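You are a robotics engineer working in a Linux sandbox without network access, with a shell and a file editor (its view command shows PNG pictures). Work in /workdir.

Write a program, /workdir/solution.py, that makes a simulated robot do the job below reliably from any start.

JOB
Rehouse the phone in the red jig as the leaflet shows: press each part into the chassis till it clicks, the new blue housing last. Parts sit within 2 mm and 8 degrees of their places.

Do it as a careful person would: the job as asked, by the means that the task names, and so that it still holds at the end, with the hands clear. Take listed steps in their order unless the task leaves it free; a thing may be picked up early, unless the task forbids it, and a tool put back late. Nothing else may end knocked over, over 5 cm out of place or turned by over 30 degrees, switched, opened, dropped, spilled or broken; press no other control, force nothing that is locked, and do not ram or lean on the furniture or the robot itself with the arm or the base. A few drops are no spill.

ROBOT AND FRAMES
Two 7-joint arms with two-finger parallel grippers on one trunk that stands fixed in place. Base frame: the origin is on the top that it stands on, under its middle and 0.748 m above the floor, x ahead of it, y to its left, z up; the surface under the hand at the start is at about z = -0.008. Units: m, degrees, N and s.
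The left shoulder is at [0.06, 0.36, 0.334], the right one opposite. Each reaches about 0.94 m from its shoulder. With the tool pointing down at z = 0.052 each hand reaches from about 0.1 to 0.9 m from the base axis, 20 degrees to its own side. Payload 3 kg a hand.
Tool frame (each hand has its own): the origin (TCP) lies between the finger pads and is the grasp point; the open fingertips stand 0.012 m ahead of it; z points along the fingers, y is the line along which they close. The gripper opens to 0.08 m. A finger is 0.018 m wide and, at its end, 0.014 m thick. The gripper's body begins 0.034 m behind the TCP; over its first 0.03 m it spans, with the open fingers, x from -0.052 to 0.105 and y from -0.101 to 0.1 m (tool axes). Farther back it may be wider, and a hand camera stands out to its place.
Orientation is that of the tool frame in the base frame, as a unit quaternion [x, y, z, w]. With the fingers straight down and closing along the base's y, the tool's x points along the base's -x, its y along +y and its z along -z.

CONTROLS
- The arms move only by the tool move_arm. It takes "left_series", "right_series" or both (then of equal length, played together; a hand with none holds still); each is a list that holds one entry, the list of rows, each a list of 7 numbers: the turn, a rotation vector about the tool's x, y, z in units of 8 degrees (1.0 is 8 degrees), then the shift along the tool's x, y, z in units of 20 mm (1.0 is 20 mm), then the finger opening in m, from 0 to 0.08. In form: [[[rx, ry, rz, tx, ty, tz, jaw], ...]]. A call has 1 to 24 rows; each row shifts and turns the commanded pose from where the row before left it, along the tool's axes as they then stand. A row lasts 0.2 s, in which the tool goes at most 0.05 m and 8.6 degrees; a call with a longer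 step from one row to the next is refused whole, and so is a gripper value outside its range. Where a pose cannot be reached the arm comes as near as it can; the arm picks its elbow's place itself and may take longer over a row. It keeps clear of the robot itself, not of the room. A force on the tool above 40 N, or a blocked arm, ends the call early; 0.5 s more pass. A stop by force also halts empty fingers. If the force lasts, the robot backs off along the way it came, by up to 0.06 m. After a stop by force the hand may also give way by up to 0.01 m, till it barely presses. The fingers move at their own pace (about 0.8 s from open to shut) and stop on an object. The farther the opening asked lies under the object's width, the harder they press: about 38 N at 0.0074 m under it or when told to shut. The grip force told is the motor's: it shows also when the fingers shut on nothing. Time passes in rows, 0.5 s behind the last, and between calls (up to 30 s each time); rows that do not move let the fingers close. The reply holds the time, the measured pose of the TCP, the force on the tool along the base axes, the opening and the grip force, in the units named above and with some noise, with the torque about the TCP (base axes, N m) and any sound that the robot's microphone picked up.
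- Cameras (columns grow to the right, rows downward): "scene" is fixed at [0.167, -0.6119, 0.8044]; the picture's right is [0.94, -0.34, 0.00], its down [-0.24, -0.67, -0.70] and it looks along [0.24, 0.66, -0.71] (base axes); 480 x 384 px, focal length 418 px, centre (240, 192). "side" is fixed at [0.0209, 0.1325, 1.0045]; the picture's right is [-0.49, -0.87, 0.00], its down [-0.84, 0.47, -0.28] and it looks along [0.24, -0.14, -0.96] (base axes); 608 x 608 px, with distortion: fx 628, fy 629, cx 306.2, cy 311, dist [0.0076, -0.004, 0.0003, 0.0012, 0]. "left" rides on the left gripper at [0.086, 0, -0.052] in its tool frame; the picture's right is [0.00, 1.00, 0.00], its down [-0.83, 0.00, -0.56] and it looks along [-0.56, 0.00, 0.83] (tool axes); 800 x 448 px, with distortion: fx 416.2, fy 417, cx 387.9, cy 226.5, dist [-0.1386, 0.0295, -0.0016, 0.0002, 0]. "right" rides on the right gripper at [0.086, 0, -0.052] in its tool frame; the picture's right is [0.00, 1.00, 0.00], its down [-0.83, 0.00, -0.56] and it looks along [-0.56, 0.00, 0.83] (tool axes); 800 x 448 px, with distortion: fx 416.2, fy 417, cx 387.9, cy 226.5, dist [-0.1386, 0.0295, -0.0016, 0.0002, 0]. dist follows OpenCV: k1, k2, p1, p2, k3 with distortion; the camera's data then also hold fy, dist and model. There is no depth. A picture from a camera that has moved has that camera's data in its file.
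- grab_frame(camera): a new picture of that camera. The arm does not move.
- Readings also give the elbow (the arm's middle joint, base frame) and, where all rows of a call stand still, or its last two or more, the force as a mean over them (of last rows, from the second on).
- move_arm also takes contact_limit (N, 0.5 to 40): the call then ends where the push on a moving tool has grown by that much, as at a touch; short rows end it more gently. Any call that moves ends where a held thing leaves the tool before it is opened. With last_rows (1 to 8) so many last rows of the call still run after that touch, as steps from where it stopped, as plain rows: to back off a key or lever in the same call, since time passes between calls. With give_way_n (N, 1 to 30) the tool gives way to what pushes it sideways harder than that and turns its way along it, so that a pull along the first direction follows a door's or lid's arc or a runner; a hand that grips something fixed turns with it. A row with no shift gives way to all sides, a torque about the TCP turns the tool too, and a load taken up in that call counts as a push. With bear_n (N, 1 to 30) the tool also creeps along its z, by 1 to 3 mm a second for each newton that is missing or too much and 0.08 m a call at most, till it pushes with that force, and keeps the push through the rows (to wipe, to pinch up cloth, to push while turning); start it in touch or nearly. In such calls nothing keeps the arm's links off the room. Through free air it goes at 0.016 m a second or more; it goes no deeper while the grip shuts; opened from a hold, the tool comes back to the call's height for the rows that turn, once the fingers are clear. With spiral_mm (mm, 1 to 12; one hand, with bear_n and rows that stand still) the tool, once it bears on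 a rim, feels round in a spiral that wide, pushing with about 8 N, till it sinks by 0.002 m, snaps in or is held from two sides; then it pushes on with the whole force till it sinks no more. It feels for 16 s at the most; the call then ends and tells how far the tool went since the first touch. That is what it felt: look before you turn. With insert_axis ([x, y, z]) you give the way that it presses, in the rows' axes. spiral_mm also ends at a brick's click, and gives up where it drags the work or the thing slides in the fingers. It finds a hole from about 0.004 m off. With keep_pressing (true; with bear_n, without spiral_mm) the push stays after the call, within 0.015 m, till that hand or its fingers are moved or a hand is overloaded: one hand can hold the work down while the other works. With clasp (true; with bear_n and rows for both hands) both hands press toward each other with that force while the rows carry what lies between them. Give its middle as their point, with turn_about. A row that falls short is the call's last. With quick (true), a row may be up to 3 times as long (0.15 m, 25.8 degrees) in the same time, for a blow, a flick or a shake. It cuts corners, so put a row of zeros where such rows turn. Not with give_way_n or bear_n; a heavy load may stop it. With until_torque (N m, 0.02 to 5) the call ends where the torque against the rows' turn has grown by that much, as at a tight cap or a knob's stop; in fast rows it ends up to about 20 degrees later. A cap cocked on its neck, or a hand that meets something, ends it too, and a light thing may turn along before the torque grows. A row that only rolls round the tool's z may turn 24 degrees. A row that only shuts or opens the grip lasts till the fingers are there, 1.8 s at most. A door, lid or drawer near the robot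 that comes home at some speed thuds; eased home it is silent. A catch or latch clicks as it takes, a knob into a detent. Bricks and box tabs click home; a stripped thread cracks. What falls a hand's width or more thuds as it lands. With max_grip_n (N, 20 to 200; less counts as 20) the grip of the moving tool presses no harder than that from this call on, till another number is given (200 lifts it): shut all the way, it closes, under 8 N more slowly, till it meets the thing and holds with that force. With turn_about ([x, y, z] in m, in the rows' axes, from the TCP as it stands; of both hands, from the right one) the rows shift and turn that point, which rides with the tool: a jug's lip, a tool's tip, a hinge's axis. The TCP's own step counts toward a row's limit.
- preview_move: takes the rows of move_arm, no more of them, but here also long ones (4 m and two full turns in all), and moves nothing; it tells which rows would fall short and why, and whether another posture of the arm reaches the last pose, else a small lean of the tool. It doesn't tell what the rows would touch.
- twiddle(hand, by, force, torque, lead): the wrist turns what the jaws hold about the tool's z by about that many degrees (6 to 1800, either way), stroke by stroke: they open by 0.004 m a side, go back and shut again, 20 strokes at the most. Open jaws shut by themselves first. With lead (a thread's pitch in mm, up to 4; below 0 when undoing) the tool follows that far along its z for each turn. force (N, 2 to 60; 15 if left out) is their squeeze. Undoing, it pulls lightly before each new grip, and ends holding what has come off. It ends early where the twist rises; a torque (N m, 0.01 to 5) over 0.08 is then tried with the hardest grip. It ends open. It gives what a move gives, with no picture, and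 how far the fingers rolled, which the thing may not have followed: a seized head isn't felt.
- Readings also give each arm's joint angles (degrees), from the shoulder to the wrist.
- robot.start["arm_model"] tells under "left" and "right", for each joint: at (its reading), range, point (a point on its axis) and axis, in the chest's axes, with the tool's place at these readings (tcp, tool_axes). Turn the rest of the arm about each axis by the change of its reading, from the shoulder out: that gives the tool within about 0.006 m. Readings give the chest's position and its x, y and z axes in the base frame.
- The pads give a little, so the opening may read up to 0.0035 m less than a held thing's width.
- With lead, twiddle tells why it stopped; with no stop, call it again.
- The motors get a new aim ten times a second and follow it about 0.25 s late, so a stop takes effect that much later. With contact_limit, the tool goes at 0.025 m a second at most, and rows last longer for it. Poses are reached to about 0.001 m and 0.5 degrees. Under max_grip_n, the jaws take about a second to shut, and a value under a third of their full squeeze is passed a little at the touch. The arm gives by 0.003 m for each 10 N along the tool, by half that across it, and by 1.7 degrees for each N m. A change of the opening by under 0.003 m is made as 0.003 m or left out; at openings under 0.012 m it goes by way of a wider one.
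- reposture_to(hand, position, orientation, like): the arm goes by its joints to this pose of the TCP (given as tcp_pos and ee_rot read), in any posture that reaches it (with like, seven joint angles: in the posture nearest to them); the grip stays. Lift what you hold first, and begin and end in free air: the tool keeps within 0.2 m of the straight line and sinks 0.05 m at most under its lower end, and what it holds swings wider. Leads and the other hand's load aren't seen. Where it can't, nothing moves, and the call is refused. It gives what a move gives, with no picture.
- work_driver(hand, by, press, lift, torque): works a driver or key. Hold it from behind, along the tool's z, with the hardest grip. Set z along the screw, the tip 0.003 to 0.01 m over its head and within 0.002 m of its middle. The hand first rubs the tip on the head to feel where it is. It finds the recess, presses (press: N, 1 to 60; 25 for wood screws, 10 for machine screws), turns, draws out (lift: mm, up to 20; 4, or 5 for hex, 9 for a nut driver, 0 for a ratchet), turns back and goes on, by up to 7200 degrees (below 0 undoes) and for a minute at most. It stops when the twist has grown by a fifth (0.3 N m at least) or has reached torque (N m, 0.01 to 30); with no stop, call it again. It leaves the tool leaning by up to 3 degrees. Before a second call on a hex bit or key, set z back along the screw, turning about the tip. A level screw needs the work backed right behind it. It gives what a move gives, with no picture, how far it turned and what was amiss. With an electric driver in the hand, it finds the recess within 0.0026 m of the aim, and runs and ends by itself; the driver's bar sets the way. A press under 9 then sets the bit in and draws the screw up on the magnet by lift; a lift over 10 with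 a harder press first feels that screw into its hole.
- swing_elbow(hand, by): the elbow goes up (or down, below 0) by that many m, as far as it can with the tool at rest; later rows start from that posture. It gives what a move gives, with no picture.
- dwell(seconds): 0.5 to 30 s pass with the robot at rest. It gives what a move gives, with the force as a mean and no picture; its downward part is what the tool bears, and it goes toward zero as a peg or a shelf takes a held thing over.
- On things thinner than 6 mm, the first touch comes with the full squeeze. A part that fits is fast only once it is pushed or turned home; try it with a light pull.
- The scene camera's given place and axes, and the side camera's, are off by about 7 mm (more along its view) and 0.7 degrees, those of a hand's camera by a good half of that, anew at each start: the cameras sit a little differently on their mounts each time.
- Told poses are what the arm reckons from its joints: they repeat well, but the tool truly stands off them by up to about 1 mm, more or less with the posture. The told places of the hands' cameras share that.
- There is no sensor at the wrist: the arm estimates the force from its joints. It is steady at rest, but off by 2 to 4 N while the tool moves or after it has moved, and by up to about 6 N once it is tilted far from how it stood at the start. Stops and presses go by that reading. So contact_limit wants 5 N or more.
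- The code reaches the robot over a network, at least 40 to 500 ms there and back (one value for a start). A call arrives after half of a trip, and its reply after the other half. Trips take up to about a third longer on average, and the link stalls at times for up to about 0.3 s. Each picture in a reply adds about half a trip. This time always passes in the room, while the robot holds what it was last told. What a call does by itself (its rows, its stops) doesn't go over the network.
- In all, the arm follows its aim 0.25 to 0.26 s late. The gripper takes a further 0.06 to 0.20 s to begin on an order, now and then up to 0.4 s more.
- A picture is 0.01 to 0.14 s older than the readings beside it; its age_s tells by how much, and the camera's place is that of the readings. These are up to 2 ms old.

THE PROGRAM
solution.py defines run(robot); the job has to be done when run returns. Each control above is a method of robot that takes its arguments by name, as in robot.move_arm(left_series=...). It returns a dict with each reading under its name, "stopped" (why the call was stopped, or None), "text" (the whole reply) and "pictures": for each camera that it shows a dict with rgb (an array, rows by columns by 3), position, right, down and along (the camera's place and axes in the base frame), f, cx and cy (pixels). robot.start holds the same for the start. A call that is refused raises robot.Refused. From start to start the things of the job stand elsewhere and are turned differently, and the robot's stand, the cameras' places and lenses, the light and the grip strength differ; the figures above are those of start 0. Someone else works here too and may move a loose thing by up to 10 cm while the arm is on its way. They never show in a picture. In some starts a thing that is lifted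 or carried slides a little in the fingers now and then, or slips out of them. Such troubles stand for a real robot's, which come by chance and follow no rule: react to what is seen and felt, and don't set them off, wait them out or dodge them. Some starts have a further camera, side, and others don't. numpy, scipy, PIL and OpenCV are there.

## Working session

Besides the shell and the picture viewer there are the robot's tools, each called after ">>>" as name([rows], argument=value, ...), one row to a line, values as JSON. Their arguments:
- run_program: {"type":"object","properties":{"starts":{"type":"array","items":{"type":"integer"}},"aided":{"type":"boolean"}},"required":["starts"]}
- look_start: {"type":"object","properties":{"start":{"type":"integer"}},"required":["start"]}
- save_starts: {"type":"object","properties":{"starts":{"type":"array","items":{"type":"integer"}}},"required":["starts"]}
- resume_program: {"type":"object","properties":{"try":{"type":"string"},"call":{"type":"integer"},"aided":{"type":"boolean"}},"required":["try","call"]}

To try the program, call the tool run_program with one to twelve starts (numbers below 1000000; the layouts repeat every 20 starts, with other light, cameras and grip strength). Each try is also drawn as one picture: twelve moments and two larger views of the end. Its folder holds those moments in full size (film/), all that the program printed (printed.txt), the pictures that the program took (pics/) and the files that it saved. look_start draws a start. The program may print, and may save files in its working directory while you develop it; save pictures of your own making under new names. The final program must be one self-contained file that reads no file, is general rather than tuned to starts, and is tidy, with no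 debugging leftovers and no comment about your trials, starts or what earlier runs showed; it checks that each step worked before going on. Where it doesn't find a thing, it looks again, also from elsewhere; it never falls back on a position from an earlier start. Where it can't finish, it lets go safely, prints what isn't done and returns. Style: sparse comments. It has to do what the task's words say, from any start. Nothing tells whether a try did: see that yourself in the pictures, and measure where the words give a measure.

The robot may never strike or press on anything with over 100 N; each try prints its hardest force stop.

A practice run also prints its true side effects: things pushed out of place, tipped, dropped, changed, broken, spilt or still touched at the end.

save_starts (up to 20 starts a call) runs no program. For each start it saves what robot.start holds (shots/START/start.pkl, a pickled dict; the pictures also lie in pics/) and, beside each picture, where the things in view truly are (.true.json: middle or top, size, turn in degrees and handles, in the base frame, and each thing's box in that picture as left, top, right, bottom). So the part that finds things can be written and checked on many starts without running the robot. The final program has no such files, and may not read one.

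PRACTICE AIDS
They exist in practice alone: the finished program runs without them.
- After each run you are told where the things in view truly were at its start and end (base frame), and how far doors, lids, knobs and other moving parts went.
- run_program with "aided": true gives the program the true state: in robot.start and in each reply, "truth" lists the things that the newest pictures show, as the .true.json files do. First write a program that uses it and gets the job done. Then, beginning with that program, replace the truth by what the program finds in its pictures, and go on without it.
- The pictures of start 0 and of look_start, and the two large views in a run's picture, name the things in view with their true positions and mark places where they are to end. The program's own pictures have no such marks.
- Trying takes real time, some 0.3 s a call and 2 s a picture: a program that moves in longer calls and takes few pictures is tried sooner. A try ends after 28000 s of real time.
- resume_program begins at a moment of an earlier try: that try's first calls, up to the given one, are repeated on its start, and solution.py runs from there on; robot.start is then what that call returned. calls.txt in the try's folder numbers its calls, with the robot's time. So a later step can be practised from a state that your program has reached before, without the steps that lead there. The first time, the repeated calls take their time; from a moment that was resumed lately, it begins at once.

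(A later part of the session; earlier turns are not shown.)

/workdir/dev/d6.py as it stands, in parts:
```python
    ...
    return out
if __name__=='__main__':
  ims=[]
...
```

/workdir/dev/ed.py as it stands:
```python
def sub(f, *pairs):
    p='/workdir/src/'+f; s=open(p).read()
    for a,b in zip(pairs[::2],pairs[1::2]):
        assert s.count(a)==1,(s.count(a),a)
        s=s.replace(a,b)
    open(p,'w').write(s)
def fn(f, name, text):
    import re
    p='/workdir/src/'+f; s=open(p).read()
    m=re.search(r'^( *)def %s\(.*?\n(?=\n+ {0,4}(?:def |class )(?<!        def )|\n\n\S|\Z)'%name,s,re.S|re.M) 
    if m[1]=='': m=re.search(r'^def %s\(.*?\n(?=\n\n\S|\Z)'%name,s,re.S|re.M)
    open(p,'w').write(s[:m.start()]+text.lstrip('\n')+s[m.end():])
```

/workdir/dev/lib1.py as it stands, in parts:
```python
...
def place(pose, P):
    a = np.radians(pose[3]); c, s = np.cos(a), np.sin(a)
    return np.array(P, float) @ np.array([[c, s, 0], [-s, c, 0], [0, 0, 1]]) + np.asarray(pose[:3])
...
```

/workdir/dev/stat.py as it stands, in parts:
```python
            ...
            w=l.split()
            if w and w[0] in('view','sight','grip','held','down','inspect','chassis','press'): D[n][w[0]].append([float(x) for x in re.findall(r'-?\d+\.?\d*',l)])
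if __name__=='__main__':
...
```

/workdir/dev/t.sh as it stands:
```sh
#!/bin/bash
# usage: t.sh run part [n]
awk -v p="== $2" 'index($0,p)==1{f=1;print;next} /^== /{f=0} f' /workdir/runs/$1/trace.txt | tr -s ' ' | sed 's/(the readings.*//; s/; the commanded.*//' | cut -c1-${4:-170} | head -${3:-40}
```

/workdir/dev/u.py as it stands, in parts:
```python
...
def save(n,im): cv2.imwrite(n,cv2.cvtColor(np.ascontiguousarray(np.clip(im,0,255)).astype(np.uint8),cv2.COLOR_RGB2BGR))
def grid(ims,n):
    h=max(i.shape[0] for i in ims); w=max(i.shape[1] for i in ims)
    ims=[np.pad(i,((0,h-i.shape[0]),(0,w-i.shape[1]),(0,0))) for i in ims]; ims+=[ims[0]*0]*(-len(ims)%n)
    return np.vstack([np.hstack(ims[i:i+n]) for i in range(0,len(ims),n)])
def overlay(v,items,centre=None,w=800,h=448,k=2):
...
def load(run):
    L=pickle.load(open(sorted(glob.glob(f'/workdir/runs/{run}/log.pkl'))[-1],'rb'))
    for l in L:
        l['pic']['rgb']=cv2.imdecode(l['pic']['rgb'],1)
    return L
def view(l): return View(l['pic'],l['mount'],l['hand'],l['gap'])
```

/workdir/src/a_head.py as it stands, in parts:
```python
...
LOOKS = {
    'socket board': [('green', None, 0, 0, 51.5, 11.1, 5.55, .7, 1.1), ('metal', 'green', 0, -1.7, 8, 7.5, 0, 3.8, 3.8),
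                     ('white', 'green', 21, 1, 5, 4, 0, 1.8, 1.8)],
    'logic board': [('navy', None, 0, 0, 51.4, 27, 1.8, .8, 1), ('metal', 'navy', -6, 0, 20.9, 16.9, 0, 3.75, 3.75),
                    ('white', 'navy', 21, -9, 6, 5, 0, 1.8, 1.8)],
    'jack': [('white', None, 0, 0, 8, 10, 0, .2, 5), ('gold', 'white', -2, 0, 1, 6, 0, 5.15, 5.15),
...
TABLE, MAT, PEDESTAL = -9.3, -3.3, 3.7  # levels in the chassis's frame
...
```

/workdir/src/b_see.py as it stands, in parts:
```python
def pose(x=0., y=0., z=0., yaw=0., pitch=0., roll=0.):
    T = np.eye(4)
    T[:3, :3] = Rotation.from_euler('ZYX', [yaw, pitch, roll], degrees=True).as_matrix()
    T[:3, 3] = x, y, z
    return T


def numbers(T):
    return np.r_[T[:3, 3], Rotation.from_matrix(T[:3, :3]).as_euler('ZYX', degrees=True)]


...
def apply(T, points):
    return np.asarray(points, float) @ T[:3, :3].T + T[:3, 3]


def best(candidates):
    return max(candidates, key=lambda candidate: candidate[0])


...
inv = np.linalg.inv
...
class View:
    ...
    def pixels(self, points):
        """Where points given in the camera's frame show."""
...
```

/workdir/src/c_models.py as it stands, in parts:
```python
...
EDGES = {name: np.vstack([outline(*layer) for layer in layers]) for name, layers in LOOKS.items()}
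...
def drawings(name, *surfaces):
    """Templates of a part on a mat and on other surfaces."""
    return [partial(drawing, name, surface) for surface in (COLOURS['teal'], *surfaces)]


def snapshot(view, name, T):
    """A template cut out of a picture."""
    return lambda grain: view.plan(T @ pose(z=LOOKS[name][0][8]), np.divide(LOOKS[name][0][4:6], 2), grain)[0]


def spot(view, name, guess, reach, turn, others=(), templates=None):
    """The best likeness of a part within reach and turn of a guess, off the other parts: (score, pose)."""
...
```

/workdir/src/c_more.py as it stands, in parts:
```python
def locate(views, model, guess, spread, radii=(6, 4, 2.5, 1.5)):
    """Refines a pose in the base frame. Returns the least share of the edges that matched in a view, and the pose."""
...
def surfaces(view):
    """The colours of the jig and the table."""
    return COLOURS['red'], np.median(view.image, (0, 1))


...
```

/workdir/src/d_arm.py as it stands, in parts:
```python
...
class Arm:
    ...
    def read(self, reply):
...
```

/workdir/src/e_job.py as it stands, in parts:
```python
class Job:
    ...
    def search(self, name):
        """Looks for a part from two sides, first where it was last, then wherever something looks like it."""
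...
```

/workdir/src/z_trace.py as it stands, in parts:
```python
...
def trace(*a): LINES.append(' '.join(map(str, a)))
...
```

>>> run_program(starts=[42,45,52,57], aided=true)

```text
start 42: the program ran to its end; ended at 909 s after 790 calls; force stops 1, the hardest at 40 N; side effects: none; picture: runs/036_start42/film.png
truly, at the start (base frame, m): blue logic board middle [0.306, -0.059, 0.008], turned -80.0 degrees; green socket board middle [0.167, 0.231, 0.008], turned -90.0 degrees; square camera middle [0.277, 0.252, 0.01], turned -92.0 degrees; gold earpiece middle [0.276, 0.202, 0.008], turned -94.0 degrees; white headphone jack middle [0.274, 0.152, 0.009], turned -89.0 degrees; round vibration motor middle [0.222, 0.254, 0.008], turned -91.0 degrees; long loudspeaker middle [0.221, 0.204, 0.009], turned -93.0 degrees; orange link strip middle [0.191, 0.151, 0.008], turned -95.0 degrees; black board shield middle [0.248, -0.073, 0.009], turned -75.0 degrees; small phone battery middle [0.18, -0.089, 0.009], turned -77.0 degrees; new blue housing middle [0.262, -0.166, 0.01], turned -79.0 degrees; phone leaflet middle [0.537, 0.08, 0.126], turned -71.0 degrees; blue charging board middle [0.352, 0.367, 0.035], turned -88.0 degrees; white sleeve middle [0.379, 0.504, 0.023], turned -88.0 degrees; silver torch lens middle [0.294, 0.367, 0.011], turned -88.0 degrees; peg holder middle [0.284, 0.367, 0.001], turned -88.0 degrees
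truly, at the end (base frame, m): blue logic board middle [0.31, 0.057, 0.008], turned -88.0 degrees; green socket board middle [0.227, 0.054, 0.008], turned -88.0 degrees; square camera middle [0.33, 0.075, 0.009], turned -88.0 degrees; gold earpiece middle [0.33, 0.058, 0.008], turned -88.0 degrees; white headphone jack middle [0.331, 0.041, 0.008], turned -88.0 degrees; round vibration motor middle [0.239, 0.075, 0.008], turned -91.0 degrees; long loudspeaker middle [0.24, 0.054, 0.008], turned -88.0 degrees; orange link strip middle [0.265, 0.034, 0.008], turned -88.0 degrees; black board shield middle [0.31, 0.057, 0.009], turned -88.0 degrees; small phone battery middle [0.27, 0.061, 0.008], turned -88.0 degrees; new blue housing middle [0.279, 0.056, 0.01], turned -88.0 degrees; blue charging board middle [0.352, 0.367, 0.035], turned -88.0 degrees; white sleeve middle [0.379, 0.504, 0.023], turned -88.0 degrees; silver torch lens middle [0.294, 0.367, 0.011], turned -88.0 degrees; blue port bung middle [0.253, 0.389, 0.011], turned -88.0 degrees; power bank leaflet middle [0.542, 0.681, 0.126], turned -88.0 degrees
The phone is rehoused.

start 45: the program ran to its end; ended at 994 s after 780 calls; force stops 4, the hardest at 40 N; side effects: none; picture: runs/036_start45/film.png
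truly, at the start (base frame, m): blue logic board middle [0.357, -0.108, 0.01], turned -97.0 degrees; green socket board middle [0.188, 0.199, 0.01], turned -96.0 degrees; square camera middle [0.3, 0.208, 0.011], turned -98.0 degrees; gold earpiece middle [0.293, 0.158, 0.01], turned -100.0 degrees; white headphone jack middle [0.286, 0.109, 0.01], turned -95.0 degrees; round vibration motor middle [0.246, 0.216, 0.01], turned -97.0 degrees; long loudspeaker middle [0.239, 0.166, 0.01], turned -99.0 degrees; orange link strip middle [0.203, 0.117, 0.01], turned -101.0 degrees; black board shield middle [0.297, -0.103, 0.01], turned -92.0 degrees; small phone battery middle [0.228, -0.099, 0.01], turned -94.0 degrees; new blue housing middle [0.282, -0.197, 0.012], turned -96.0 degrees; phone leaflet middle [0.529, -0.004, 0.127], turned -93.0 degrees; blue charging board middle [0.378, 0.32, 0.037], turned -94.0 degrees; large parts mat middle [0.285, -0.151, 0.005], turned -94.0 degrees; stripped phone chassis middle [0.271, 0.019, 0.007], turned -94.0 degrees; white sleeve middle [0.421, 0.452, 0.025], turned -94.0 degrees
truly, at the end (base frame, m): blue logic board middle [0.302, 0.016, 0.009], turned -94.0 degrees; green socket board middle [0.219, 0.023, 0.009], turned -95.0 degrees; square camera middle [0.323, 0.032, 0.011], turned -94.0 degrees; gold earpiece middle [0.322, 0.015, 0.009], turned -95.0 degrees; white headphone jack middle [0.321, -0.002, 0.01], turned -95.0 degrees; round vibration motor middle [0.233, 0.042, 0.009], turned -93.0 degrees; long loudspeaker middle [0.231, 0.021, 0.01], turned -93.0 degrees; orange link strip middle [0.255, -0.001, 0.009], turned -94.0 degrees; black board shield middle [0.302, 0.016, 0.011], turned -94.0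 degrees; small phone battery middle [0.263, 0.025, 0.01], turned -95.0 degrees; new blue housing middle [0.271, 0.019, 0.011], turned -94.0 degrees; white sleeve middle [0.421, 0.452, 0.025], turned -94.0 degrees; blue charging board middle [0.378, 0.32, 0.037], turned -94.0 degrees; black top panel middle [0.331, 0.459, -0.001], turned -94.0 degrees; silver torch lens middle [0.32, 0.326, 0.012], turned -94.0 degrees; blue port bung middle [0.282, 0.352, 0.012], turned -94.0 degrees
The phone is rehoused.

start 52: the program ran to its end; ended at 3286 s after 3088 calls; force stops 4, the hardest at 42 N; side effects: pb leaflet was pushed out of place; pb sleeve was pushed out of place; picture: runs/036_start52/film.png
truly, at the start (base frame, m): blue logic board middle [0.33, -0.162, 0.007], turned -95.0 degrees; green socket board middle [0.188, 0.153, 0.007], turned -79.0 degrees; square camera middle [0.293, 0.195, 0.008], turned -81.0 degrees; gold earpiece middle [0.301, 0.145, 0.007], turned -83.0 degrees; white headphone jack middle [0.309, 0.096, 0.007], turned -78.0 degrees; round vibration motor middle [0.239, 0.186, 0.007], turned -80.0 degrees; long loudspeaker middle [0.247, 0.137, 0.007], turned -82.0 degrees; orange link strip middle [0.228, 0.079, 0.007], turned -84.0 degrees; black board shield middle [0.27, -0.16, 0.007], turned -90.0 degrees; small phone battery middle [0.201, -0.158, 0.007], turned -92.0 degrees; new blue housing middle [0.259, -0.254, 0.009], turned -94.0 degrees; phone leaflet middle [0.504, -0.017, 0.124], turned -86.0 degrees; large parts mat middle [0.261, -0.208, 0.002], turned -92.0 degrees; blue charging board middle [0.348, 0.297, 0.034], turned -86.0 degrees; stripped phone chassis middle [0.285, -0.016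, 0.004], turned -86.0 degrees
truly, at the end (base frame, m): blue logic board middle [0.315, -0.014, 0.006], turned -86.0 degrees; green socket board middle [0.211, 0.052, -0.002], turned -91.0 degrees; square camera middle [0.334, 0.004, 0.008], turned -86.0 degrees; gold earpiece middle [0.336, -0.013, 0.006], turned -86.0 degrees; white headphone jack middle [0.337, -0.03, 0.007], turned -86.0 degrees; round vibration motor middle [0.233, 0.177, 0.002], turned -156.0 degrees; long loudspeaker middle [0.238, 0.026, 0.004], turned -58.0 degrees; orange link strip middle [0.271, -0.038, 0.006], turned -86.0 degrees; black board shield middle [0.315, -0.014, 0.008], turned -86.0 degrees; small phone battery middle [0.275, -0.011, 0.007], turned -87.0 degrees; new blue housing middle [0.285, -0.016, 0.008], turned -86.0 degrees; white sleeve middle [0.361, 0.499, 0.022], turned -74.0 degrees; blue charging board middle [0.349, 0.307, 0.034], turned -82.0 degrees; black top panel middle [0.281, 0.429, -0.004], turned -86.0 degrees; silver torch lens middle [0.29, 0.303, 0.009], turned -74.0 degrees; power bank base middle [0.27, 0.6, 0.019], turned -86.0 degrees
The phone is rehoused.

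start 57: the program ran to its end; ended at 1749 s after 1379 calls; force stops 10, the hardest at 52 N; side effects: none; picture: runs/036_start57/film.png
truly, at the start (base frame, m): blue logic board middle [0.357, -0.126, 0.008], turned -93.0 degrees; green socket board middle [0.275, 0.215, 0.008], turned -100.0 degrees; square camera middle [0.388, 0.216, 0.01], turned -102.0 degrees; gold earpiece middle [0.378, 0.167, 0.008], turned -104.0 degrees; white headphone jack middle [0.367, 0.119, 0.009], turned -99.0 degrees; round vibration motor middle [0.334, 0.228, 0.008], turned -101.0 degrees; long loudspeaker middle [0.324, 0.179, 0.009], turned -103.0 degrees; orange link strip middle [0.285, 0.132, 0.008], turned -105.0 degrees; black board shield middle [0.297, -0.125, 0.008], turned -88.0 degrees; small phone battery middle [0.228, -0.124, 0.009], turned -90.0 degrees; new blue housing middle [0.288, -0.219, 0.01], turned -92.0 degrees; phone leaflet middle [0.526, 0.001, 0.126], turned -91.0 degrees; blue charging board middle [0.423, 0.331, 0.035], turned -94.0 degrees; large parts mat middle [0.289, -0.173, 0.003], turned -90.0 degrees; stripped phone chassis middle [0.317, 0.03, 0.006], turned -94.0 degrees; silver torch lens middle [0.365, 0.337, 0.011], turned -94.0 degrees
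truly, at the end (base frame, m): blue logic board middle [0.348, 0.028, 0.008], turned -94.0 degrees; green socket board middle [0.265, 0.034, 0.008], turned -94.0 degrees; square camera middle [0.369, 0.043, 0.009], turned -95.0 degrees; gold earpiece middle [0.395, 0.112, -0.001], turned -20.0 degrees; white headphone jack middle [0.367, 0.009, 0.008], turned -94.0 degrees; round vibration motor middle [0.279, 0.054, 0.008], turned -94.0 degrees; long loudspeaker middle [0.277, 0.033, 0.008], turned -94.0 degrees; orange link strip middle [0.301, 0.01, 0.008], turned -94.0 degrees; black board shield middle [0.348, 0.028, 0.009], turned -94.0 degrees; small phone battery middle [0.309, 0.037, 0.008], turned -94.0 degrees; new blue housing middle [0.317, 0.03, 0.01], turned -94.0 degrees; white sleeve middle [0.465, 0.464, 0.023], turned -94.0 degrees; blue charging board middle [0.423, 0.331, 0.035], turned -94.0 degrees; blue port bung middle [0.327, 0.363, 0.011], turned -94.0 degrees; red button middle [0.283, 0.366, 0.011], turned -94.0 degrees; silver torch lens middle [0.365, 0.337, 0.011], turned -94.0 degrees
The phone is rehoused.
```

```bash
cd /workdir; cat > dev/dsum.py <<'E'
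import sys,glob,re
for f in sorted(glob.glob(f'/workdir/runs/{sys.argv[1]}*/trace.txt')):
    T=re.sub(' +',' ',open(f).read()).replace('[ ','[').replace(' ]',']').replace('. ',' ').replace('.]',']'); ok=[]
    for b in T.split('\n== ')[1:]:
        ls=b.split('\n'); tr=[re.sub(r'TROUBLE | [\d.]+$|the |it is ','',l)[:26] for l in ls if 'TROUBLE' in l and 'test drop' not in l]
        true=([l[6:] for l in ls if l.startswith(' true')]+[''])[0]
        if tr: print(f.split('/')[-2][-2:],ls[0][:6],true,'|',';'.join(tr)[:150],'drags',b.count(' drag '))
        else: ok.append(ls[0][:4]+':'+true.split('tilt ')[-1])
    print('  ok',*ok)
E
python3 dev/dsum.py 036; dev/t.sh 036_start52 socket 200 110 | grep -v "chassis\|settle\|late\|RESYNC\|elbow" | sed -n '6,32p'
```

```text
42 housin [48 -10 4] 2 tilt 18 | there is no room to grip i drags 1
  ok sock:6 logi:5 earp:0 jack:0 came:0 moto:0 loud:0 link:0 batt:16 shie:6
45 housin [71 9 8] -1 tilt 6 | there is no room to grip i drags 1
  ok sock:15 logi:2 earp:0 jack:0 came:0 moto:0 loud:14 link:8 batt:24 shie:19
52 socket [-70 -69 1] 2 tilt 20 | right arm was stopped;not where it was;fingers missed it;left arm was stopped;not where it was;hemmed in;not where it was;GAVE UP socket board: not  drags 0
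52 jack 7 [-52 39 -7] 4 tilt 0 | not where it was;not where it was;not where it was drags 0
52 motor  [-196 -40 1] -70 tilt 95 | not where it was;not where it was;not where it was;hemmed in;not where it was;hemmed in;not where it was;GAVE UP motor: not where i drags 0
52 loudsp [-45 -45 3] 28 tilt 180 | not where it was;not where it was;not where it was;not where it was;GAVE UP loudspeaker is now drags 0
52 link s [-1 -25 7] 8 tilt 3 | not where it was drags 0
52 housin [92 -19 -1] -1 tilt 7 | there is no room to grip i drags 1
  ok logi:16 earp:0 came:0 batt:0 shie:7
57 socket [-2 -53 8] 1 tilt 3 | fingers missed it;it did not click;right arm was stopped;it did not click;right arm was stopped;not where it was;not where it was;GAVE UP socket board drags 0
57 earpie [-88 72 -4] 73 tilt 149 | hemmed in;hemmed in;not where it was;right arm was stopped;not where it was;not where it was;not where it was;GAVE UP earpiece: not wher drags 0
57 link s [-54 -30 -8] -2 tilt 0 | not where it was;not where it was;not where it was;not where it was;there is no room to grip i drags 5
  ok logi:0 jack:0 came:0 moto:0 loud:0 batt:12 shie:0 hous:15
TROUBLE test drop 60.2
 choose right 0 pitch 0 [ 0. -1.7 1.8] 0.0 crowd 0.0 0.0 after 0 []
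 search 0.72 [-71.43 -69.24 0.62 2.56 20.52 -0.32]
 true [-70. -69. 1.] 2 tilt 20
 choose right 0 pitch 0 [ 0. -1.7 1.8] 2.0 crowd 0.0 0.0 after 0 []
 view 0.4 [ 0.19 0.37 -0. -0. ] 0.84
 sight [211.91 51.14 0.71 -83.64] 0.83 z over jig -0.04
 grip gap 7.9 [0.4 0.8 4.8] [ 0.43 0.29 -0.48]
 >> 96.0 ['stopped in row 4 (right hand): the held thing left the tool
TROUBLE the right arm was stopped 96.0
 choose right 0 pitch 0 [ 0. -1.7 1.8] 0.0 crowd 0.0 0.0 after 0 []
 search 0.76 [-71.81 -68.64 0.12 1.77 19.87 0.73]
 true [-71. -69. 1.] 2 tilt 20
 choose right -90 pitch 0 [ 0. -1.7 1.8] 2.6 crowd 0.0 0.0 after 0 []
 view 0.44 [ 0.48 0.71 0. -0.15] 0.74
 sight [212.36 51.09 0.97 -84.31] 0.48 z over jig 0.19
TROUBLE it is not where it was 118.5
 choose right 0 pitch 0 [ 0. -1.7 1.8] 0.0 crowd 0.0 0.0 after 0 []
 search 0.6 [-70.5 -68.33 -0.39 -7.95 0. 0. ]
 true [-71. -69. 1.] 2 tilt 20
 choose right 90 pitch 0 [ 0. -1.7 1.8] 2.5 crowd 0.0 0.0 after 0 []
 view 0.59 [ 0.53 0.09 -0. 7.42] 0.56
 sight [212.27 49.65 -0.29 -86.12] 0.47 z over jig -1.09
 grip gap 3.6 [-1.3 0.8 0.7] [-0.05 -0.13 -0.39]
TROUBLE the fingers missed it 157.2
 choose right 0 pitch 0 [ 0. -1.7 1.8] 0.0 crowd 0.0 0.0 after 0 []
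 search 0.3 [-102.29 -84.14 4.09 1.08 6.32 27.01]
```

```bash
cd /workdir; f(){ dev/t.sh $1 $2 400 ${4:-100} | grep -v "chassis\|settle\|late\|RESYNC\|elbow" | sed 's/crowd 0.0 0.0 //; s/after 0 \[\]//' | sed -n "$3p"; }; f 036_start52 socket 33,66 130; echo; f 036_start57 socket 7,24; echo; f 036_start57 link 7,24; echo; f 036_start52 jack 7,19
```

```text
 suspect (-200, -90) 0.6 [334.18 -12.6 4.5 -92.66]
 suspect (-200, 0) 0.6 [194.19 81.01 4.5 -1.12]
 suspect (0, -90) 0.56 [313.86 99.05 4.5 -14.2 ]
 suspect (0, 0) 0.58 [193.23 81.04 4.5 -1.12]
 suspect (200, -90) 0.49 [ 10.23 -54.9 4.5 -171.12]
 suspect (200, 0) 0.53 [334.88 -17.97 4.5 -86.12]
 choose right 0 pitch 0 [ 0. -1.7 1.8] 0.0 
 search 0.39 [-166.99 -20.07 -9.54 86.83 28.72 7.89]
 choose right 0 pitch 0 [ 0. -1.7 1.8] 0.0 
 search 0.5 [ 70. 104.05 11.67 14.16 14.78 -31.52]
 choose right 0 pitch 0 [ 0. -1.7 1.8] 0.0 
 search 0.42 [-157.76 -28.49 4.01 -86.47 0. 0. ]
 noreach 58 l0/0/-2=hlgeB:55! r0/0/-2=hlgeB:23! l0/-10/3=hlgeB:56! l0/12/-6=hlgeB:54! r0/-10/3=hlgeB:39! l0/-18/1=hlgej7:94! r0/-1
 choose left -90 pitch -18 [ 3.2 -1.7 4. ] 22.3 crowd 16.4 0.0 after 1 ['r-90/-18/-2=eB:5']
calib [-1.08 1.02 -0.78 -0.17 0.34 -0.2 ] [285.04 -15.83 1.1 -86.12] [1. 1. 1. 1. 0.67 1. ]
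 >> 308.1 ['stopped in row 5 (left hand): the force on the tool passed its limit at 40 N 
TROUBLE the left arm was stopped 308.1
 choose left 0 pitch 0 [ 0. -1.7 1.8] 0.2 
 search 0.43 [ 3.93 50.72 1.48 -2.76 0. 0. ]
 suspect (-200, -90) 0.52 [194.06 81.25 4.84 -0.03]
 suspect (-200, 0) 0.62 [193.52 80.78 4.84 -6.56]
 suspect (0, -90) 0.54 [311.02 93.51 4.84 -98.1 ]
 suspect (0, 0) 0.52 [311.65 93.57 4.84 -91.56]
 suspect (200, -90) 0.46 [265.21 -39.48 4.84 -6.56]
 suspect (200, 0) 0.51 [338.07 -16.54 4.84 -52.33]
 choose right 0 pitch 0 [ 0. -1.7 1.8] 0.7 
 >> 396.7 ['right hand out of reach, approached as far as the arm can: row 1'] [ 0.7 -0.3 0.9]
 search 0.39 [-164.38 -26.28 -3.27 100.66 27.85 7.81]
 choose right 0 pitch 0 [ 0. -1.7 1.8] 0.2 
 search 0.36 [-155.3 -26.3 -6.88 4.85 0. 0. ]
 choose right 0 pitch 0 [ 0. -1.7 1.8] 0.2 
 search 0.49 [ 1.47 50.45 2.35 19.45 32.44 10.36]
 choose right 0 pitch 0 [ 0. -1.7 1.8] 0.2 
 search 0.58 [ 5.26 42.27 10.81 -0.09 0. 0. ]

TROUBLE test drop 72.8
 choose right 0 pitch 0 [ 0. -1.7 1.8] 0.0 
 search 0.76 [ -2.37 -52.71 5.08 -0.11 0. 0. ]
 true [ -2. -53. 8.] 1 tilt 3
 choose right 0 pitch 0 [ 0. -1.7 1.8] 2.0 
 view 0.23 [ 0.08 -0.3 -0. 0.15] 0.83
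 sight [264.33 36.58 7.45 -94.71] 0.62 z over jig 4.95
 >> 95.4 ['heard: snap'] [-0.9 -2.2 3.7]
 grip gap 0.0 [-0.9 -2.2 3.7] [-0.19 -0.3 -0.75]
TROUBLE the fingers missed it 95.4
 choose right 0 pitch 0 [ 0. -1.7 1.8] 0.0 
 search 0.79 [ -0.5 -51.98 3.35 -0.19 0. 0. ]
 true [ 0. -52. 5.] 0 tilt 0
 choose right 90 pitch 0 [ 0. -1.7 1.8] 3.3 
 view 0.46 [ 0.09 -0.56 -0. 0.09] 0.81
 sight [264.28 34.22 6.42 -94.47] 0.81 z over jig 3.80
 grip gap 8.8 [ 0.3 -2.2 -0.1] [0.19 0.47 0.02]
 held [ 0.18 0.26 -0.23 0.97] 0.67

 choose right 0 pitch 0 [0. 0. 1.5] 0.0 
 search 0.77 [-54.38 -30.31 -9.7 -1.91 0. 0. ]
 true [-54. -30. -8.] -2 tilt 0
 noreach 0
 drag [ -0. -24. 0.] 11
 choose right 75 pitch 0 [-6. 0. 3.8] 3.7 
 view 0.55 [-0.32 -0.68 -0. -0.2 ] 0.76
 sight [290.25 87.18 -7.02 -96.22] 0.38 z over jig -9.65
TROUBLE it is not where it was 1328.2
 choose right 0 pitch 0 [0. 0. 1.5] 0.0 
 search 0.76 [-54.3 -30.38 -9.55 -1.85 0. 0. ]
 true [-54. -30. -8.] -2 tilt 0
 noreach 0
 drag [ 0. -24. 0.] 11
 choose right 75 pitch 0 [-6. 0. 3.8] 3.7 
 view 0.55 [-0.27 -0.35 -0. -0.24] 0.75
 sight [290.31 86.86 -6.77 -96.21] 0.39 z over jig -9.39
TROUBLE it is not where it was 1351.8

 choose right 0 pitch 0 [0. 0. 2.5] 0.0 
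 search 0.57 [-52.01 38.48 -8.76 4.93 0. 0. ]
 true [-52. 39. -7.] 4 tilt 0
 choose right 90 pitch -10 [-6.9 0. 3.7] 3.9 
 view 0.54 [ 0.61 -0.11 0. -0.55] 0.53
 sight [319.94 38.54 -8.08 -81.85] 0.4 z over jig -8.93
TROUBLE it is not where it was 836.1
 choose right 0 pitch 0 [0. 0. 2.5] 0.1 
 search 0.64 [-52.07 38.5 -8.38 4.44 0. 0. ]
 true [-52. 39. -7.] 4 tilt 0
 choose right 90 pitch -10 [-6.9 0. 3.7] 3.9 
 view 0.59 [ 1.2 -0.11 -0. 0.81] 0.48
 sight [320.1 37.66 -7.49 -81.19] 0.36 z over jig -8.36
```

```bash
cd /workdir/dev; grep -h "passed its limit" ../runs/036_start52/trace.txt | cut -c1-110; python3 - <<'E'
from u import *
L=load('036_start52')
for l in L:
    if l['chassis'] is not None:
        p=apply(inv(l['chassis']),l['hand'][:3,3])
        if abs(p[0])>280 or abs(p[1])>140: print(l['t'],l['arm'][0],l['name'][:5],p.round(),end='; ')
E
python3 - <<'E'
from ed import *
fn('c_more.py','locate_stray','''
def locate_tilted(views, name, guess):
    """Fits a part that looks like the guess in the first view, but may lie higher, lower or tilted."""
    sight = guess[:3, 3] - views[0].camera[:3, 3]
    fits, radii = [], (10, 6, 4, 2.5, 1.5)
    for rise in range(6, -15, -3):
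        start = pose(*sight * rise / sight[2]) @ guess
        fits.append(locate(views, EDGES[name], start, [2, 2, 2, 5], radii))
        for slopes in (0, 0), (-.4, 0), (.4, 0), (0, -.3), (0, .3):
            axes = guess[:3, :2].T + np.outer(slopes, sight / sight[2])
            start[:3, :3] = Rotation.align_vectors(axes, np.eye(3)[:2], np.square(LOOKS[name][0][4:6]))[0].as_matrix()
            share, found = locate(views, EDGES[name], start, [2, 2, 2, 5, 8, 8], radii)
            fits.append((share - .06, found))
    return best(fits)


def locate_stray(views, name, near, snapshot):
    """Finds a part that lies face up somewhere near a place. Returns how sure that is, and its pose."""
    fits = []
    for templates, checked in (([snapshot], []), (drawings(name, *surfaces(views[0])), [])) * 3:
        _, guess = spot(views[0], name, near, 70, 85, checked, templates)
        checked.append((name, guess))
        share, found = locate_tilted(views, name, guess)
        likeness = max(spot(view, name, found, 0, 0, templates=[snapshot])[0] for view in views)
        trace('    cand %.2f %.2f' % (share, likeness))  #D
        fits.append(((share + likeness) / 2, found))
        if fits[-1][0] > .75:
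            break
    return best(fits)
''')
E
cat > srch.py <<'E'
# re-evaluates the logged searches against the logged truth
from u import *
import u
C=[]; u.trace=lambda s:C.append([float(x) for x in s.split()[1:]])
def searches(pat,most=3):
  for f in sorted(glob.glob(f'../runs/{pat}')):
    r=f.split('/')[-1]; L=load(r); B={re.sub(r' [\d.]+$','',b.split('\n')[0]):b for b in open(f+'/trace.txt').read().split('\n== ')[1:]}
    for n,b in B.items():
        S=[l for l in L if l['tag']=='sight' and l['name']==n]; Q=[l for l in L if l['tag']=='search' and l['name']==n]
        if not Q: continue
        num=lambda s:[float(x) for x in re.findall(r'-?\d+\.?\d*',s)]
        T0=pose(*num(re.search(r'sight (\[.*?\])',b)[1])); sn=snapshot(view(S[0]),n,T0)
        ev=[(l.split()[0],num(l)) for l in b.split('\n') if l.startswith(('  search','  true'))]; k=0
        for i,(e,v) in enumerate(ev):
            if e!='search': continue
            true=next((w for e2,w in ev[i:] if e2=='true'),[0]*5); a,c=Q[2*k:2*k+2]; k+=1
            if k>most: break
            p=apply(a['hand'],(0,0,102)); ch=a['chassis']
            yield r,n,k,[view(a),view(c)],pose(p[0],p[1],ch[2,3]+PEDESTAL,numbers(ch)[3]),sn,ch,true
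if __name__=='__main__':
  good=[]
  for r,n,k,V,g,sn,ch,true in searches(sys.argv[1],int(sys.argv[2])):
    C.clear(); s,T=locate_stray(V,n,g,sn); N=numbers(inv(ch)@T@pose(z=2.3)); tilt=np.degrees(np.arccos(T[2,2]-1e-9)); c=max(C,key=sum)
    ok=np.linalg.norm(N[:3]-true[:3])<4 and abs(tilt-true[4])<7
    if ok: good.append('%s %d/%d'%(n[:3],c[0]*100,c[1]*100))
    else: print(r[-2:],n[:5],k,c,'off %.0f tilt %.0f/%.0f'%(np.linalg.norm(N[:3]-true[:3]),tilt,true[4]),end=' | ')
  print('\nGOOD',*sorted(good))
E
time python3 srch.py '036*' 7 2>&1 | tail -5 | cut -c1-3500
```

```text
   >> 308.1 ['stopped in row 5 (left hand): the force on the tool passed its limit at 40 N (the readings are f
   >> 715.0 ['heard: snap', 'stopped in row 2 (right hand): the force on the tool passed its limit at 42 N (th
   >> 788.0 ['heard: snap', 'stopped in row 2 (right hand): the force on the tool passed its limit at 40 N (th
   >> 2970.8 ['stopped in row 1 (right hand): the force on the tool passed its limit at 40 N (the readings are
1150.4 r motor [-311.   25.  116.]; 1811.9 r louds [-315.   27.  117.]; 1997.3 r louds [ 92. 145. 113.]; 1999.3 r louds [ 32. 144. 113.]; 2058.3 r louds [-311.   24.  116.]; 2263.6 l louds [ 88. 204. 111.]; 2265.6 l louds [ 29. 204. 110.]; 2309.8 r louds [-310.   -7.  111.]; 2449.0 r louds [-66. 215.  95.]; 2449.0 r louds [-66. 215.  95.]; 2462.9 r louds [-66. 203. 114.]; 2464.9 r louds [ -6. 204. 114.]; 2552.8 r louds [-312.   27.  117.]; 2643.5 l louds [-427.  157.   34.]; 2643.5 l louds [-427.  157.   34.]; 2664.1 l louds [-396.   66.  115.]; 2666.0 l louds [-336.   66.  115.]; 2768.9 r louds [-319.   29.  118.]; 42 batte 1 [0.66, 0.76] off 5 tilt 14/16 | 45 housi 1 [0.89, 0.77] off 5 tilt 7/6 | 52 socke 4 [0.34, 0.63] off 63 tilt 6/165 | 52 socke 5 [0.32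, 0.68] off 63 tilt 0/165 | 52 socke 6 [0.41, 0.48] off 126 tilt 0/165 | 52 socke 7 [0.26, 0.61] off 109 tilt 7/165 | 52 motor 1 [0.39, 0.47] off 41 tilt 0/95 | 52 motor 2 [0.44, 0.33] off 264 tilt 30/95 | 52 motor 3 [0.36, 0.44] off 217 tilt 0/95 | 52 motor 4 [0.33, 0.46] off 130 tilt 23/95 | 52 motor 5 [0.34, 0.45] off 217 tilt 0/95 | 52 motor 6 [0.42, 0.35] off 202 tilt 0/95 | 52 motor 7 [0.58, 0.13] off 99 tilt 49/95 | 52 louds 1 [0.34, 0.88] off 90 tilt 12/180 | 52 louds 2 [0.33, 0.87] off 85 tilt 21/180 | 52 louds 3 [0.17, 0.73] off 274 tilt 0/180 | 52 louds 4 [0.33, 0.14] off 188 tilt 44/180 | 52 louds 5 [0.25, 0.49] off 246 tilt 32/180 | 52 louds 6 [0.32, 0.86] off 88 tilt 0/180 | 52 louds 7 [0.31, 0.87] off 86 tilt 0/180 | 52 link  1 [0.13, 0.65] off 44 tilt 0/3 | 52 housi 2 [0.47, 0.69] off 20 tilt 0/7 | 57 earpi 1 [0.52, 0.46] off 32 tilt 18/149 | 57 earpi 2 [0.49, 0.44] off 32 tilt 21/149 | 57 earpi 3 [0.58, 0.4] off 106 tilt 8/149 | 57 earpi 4 [0.52, 0.37] off 106 tilt 12/149 | 57 earpi 5 [0.48, 0.49] off 32 tilt 19/149 | 57 earpi 6 [0.39, 0.25] off 31 tilt 0/149 | 57 earpi 7 [0.56, 0.33] off 105 tilt 0/149 | 
GOOD bat 73/85 bat 74/86 bat 79/88 cam 100/96 cam 83/95 cam 95/95 cam 96/94 ear 81/96 ear 89/96 ear 91/98 hou 74/94 hou 77/66 hou 85/77 hou 87/79 hou 92/72 jac 56/77 jac 57/76 jac 63/79 jac 64/77 jac 83/78 jac 91/79 jac 94/86 lin 63/77 lin 64/72 lin 66/87 lin 74/70 lin 75/87 lin 77/90 lin 78/87 lin 81/87 lin 84/88 lin 87/87 log 84/92 log 88/91 log 89/91 log 95/92 lou 88/97 lou 91/97 lou 99/97 mot 100/96 mot 100/97 mot 97/91 shi 91/99 shi 92/96 shi 93/96 shi 93/98 soc 73/76 soc 74/77 soc 75/78 soc 77/76 soc 79/76 soc 80/86 soc 81/84 soc 82/75 soc 84/87 soc 87/85 soc 88/85 soc 88/88
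real	7m44.549s
user	7m42.550s
sys	0m2.178s
```

```bash
cd /workdir/dev; python3 - <<'E' 2>&1 | tail -20
from srch import *
ims=[];top=[]
for r,n,k,V,g,sn,ch,true in searches('036_start5*',4):
    P=apply(ch,true[:3]); key=(r[-2:],n[:4],k)
    if key in (('52','link',1),('52','hous',2)):
        it=[]
        for tp in [sn],drawings(n,*surfaces(V[0])):
            s,T=spot(V[0],n,g,70,85,(),tp); print(n,round(s,2),numbers(inv(ch)@T)[:4],true); it.append((EDGES[n],inv(V[0].camera)@T))
        ims.append(overlay(V[0],it,None,500,360,1))
    if key in (('52','sock',4),('52','moto',1),('52','loud',1),('57','earp',1)):
        top.append(np.vstack([overlay(v,[],v.pixels(apply(inv(v.camera),P)),125,70,2) for v in V]))
save('../v/a.png',np.vstack([grid(ims,2),grid(top,4)]))
E
```

```text
link strip 0.65 [ 35.86 -54.78   3.7   23.61] [-1.0, -25.0, 7.0, 8.0, 3.0]
link strip 0.42 [-3.4  -9.07  3.7   9.44] [-1.0, -25.0, 7.0, 8.0, 3.0]
housing 0.65 [115.6    8.95   3.7   19.83] [96.0, 7.0, -1.0, -3.0, 7.0]
housing 0.26 [ 90.88   1.59   3.7  -11.33] [96.0, 7.0, -1.0, -3.0, 7.0]
```

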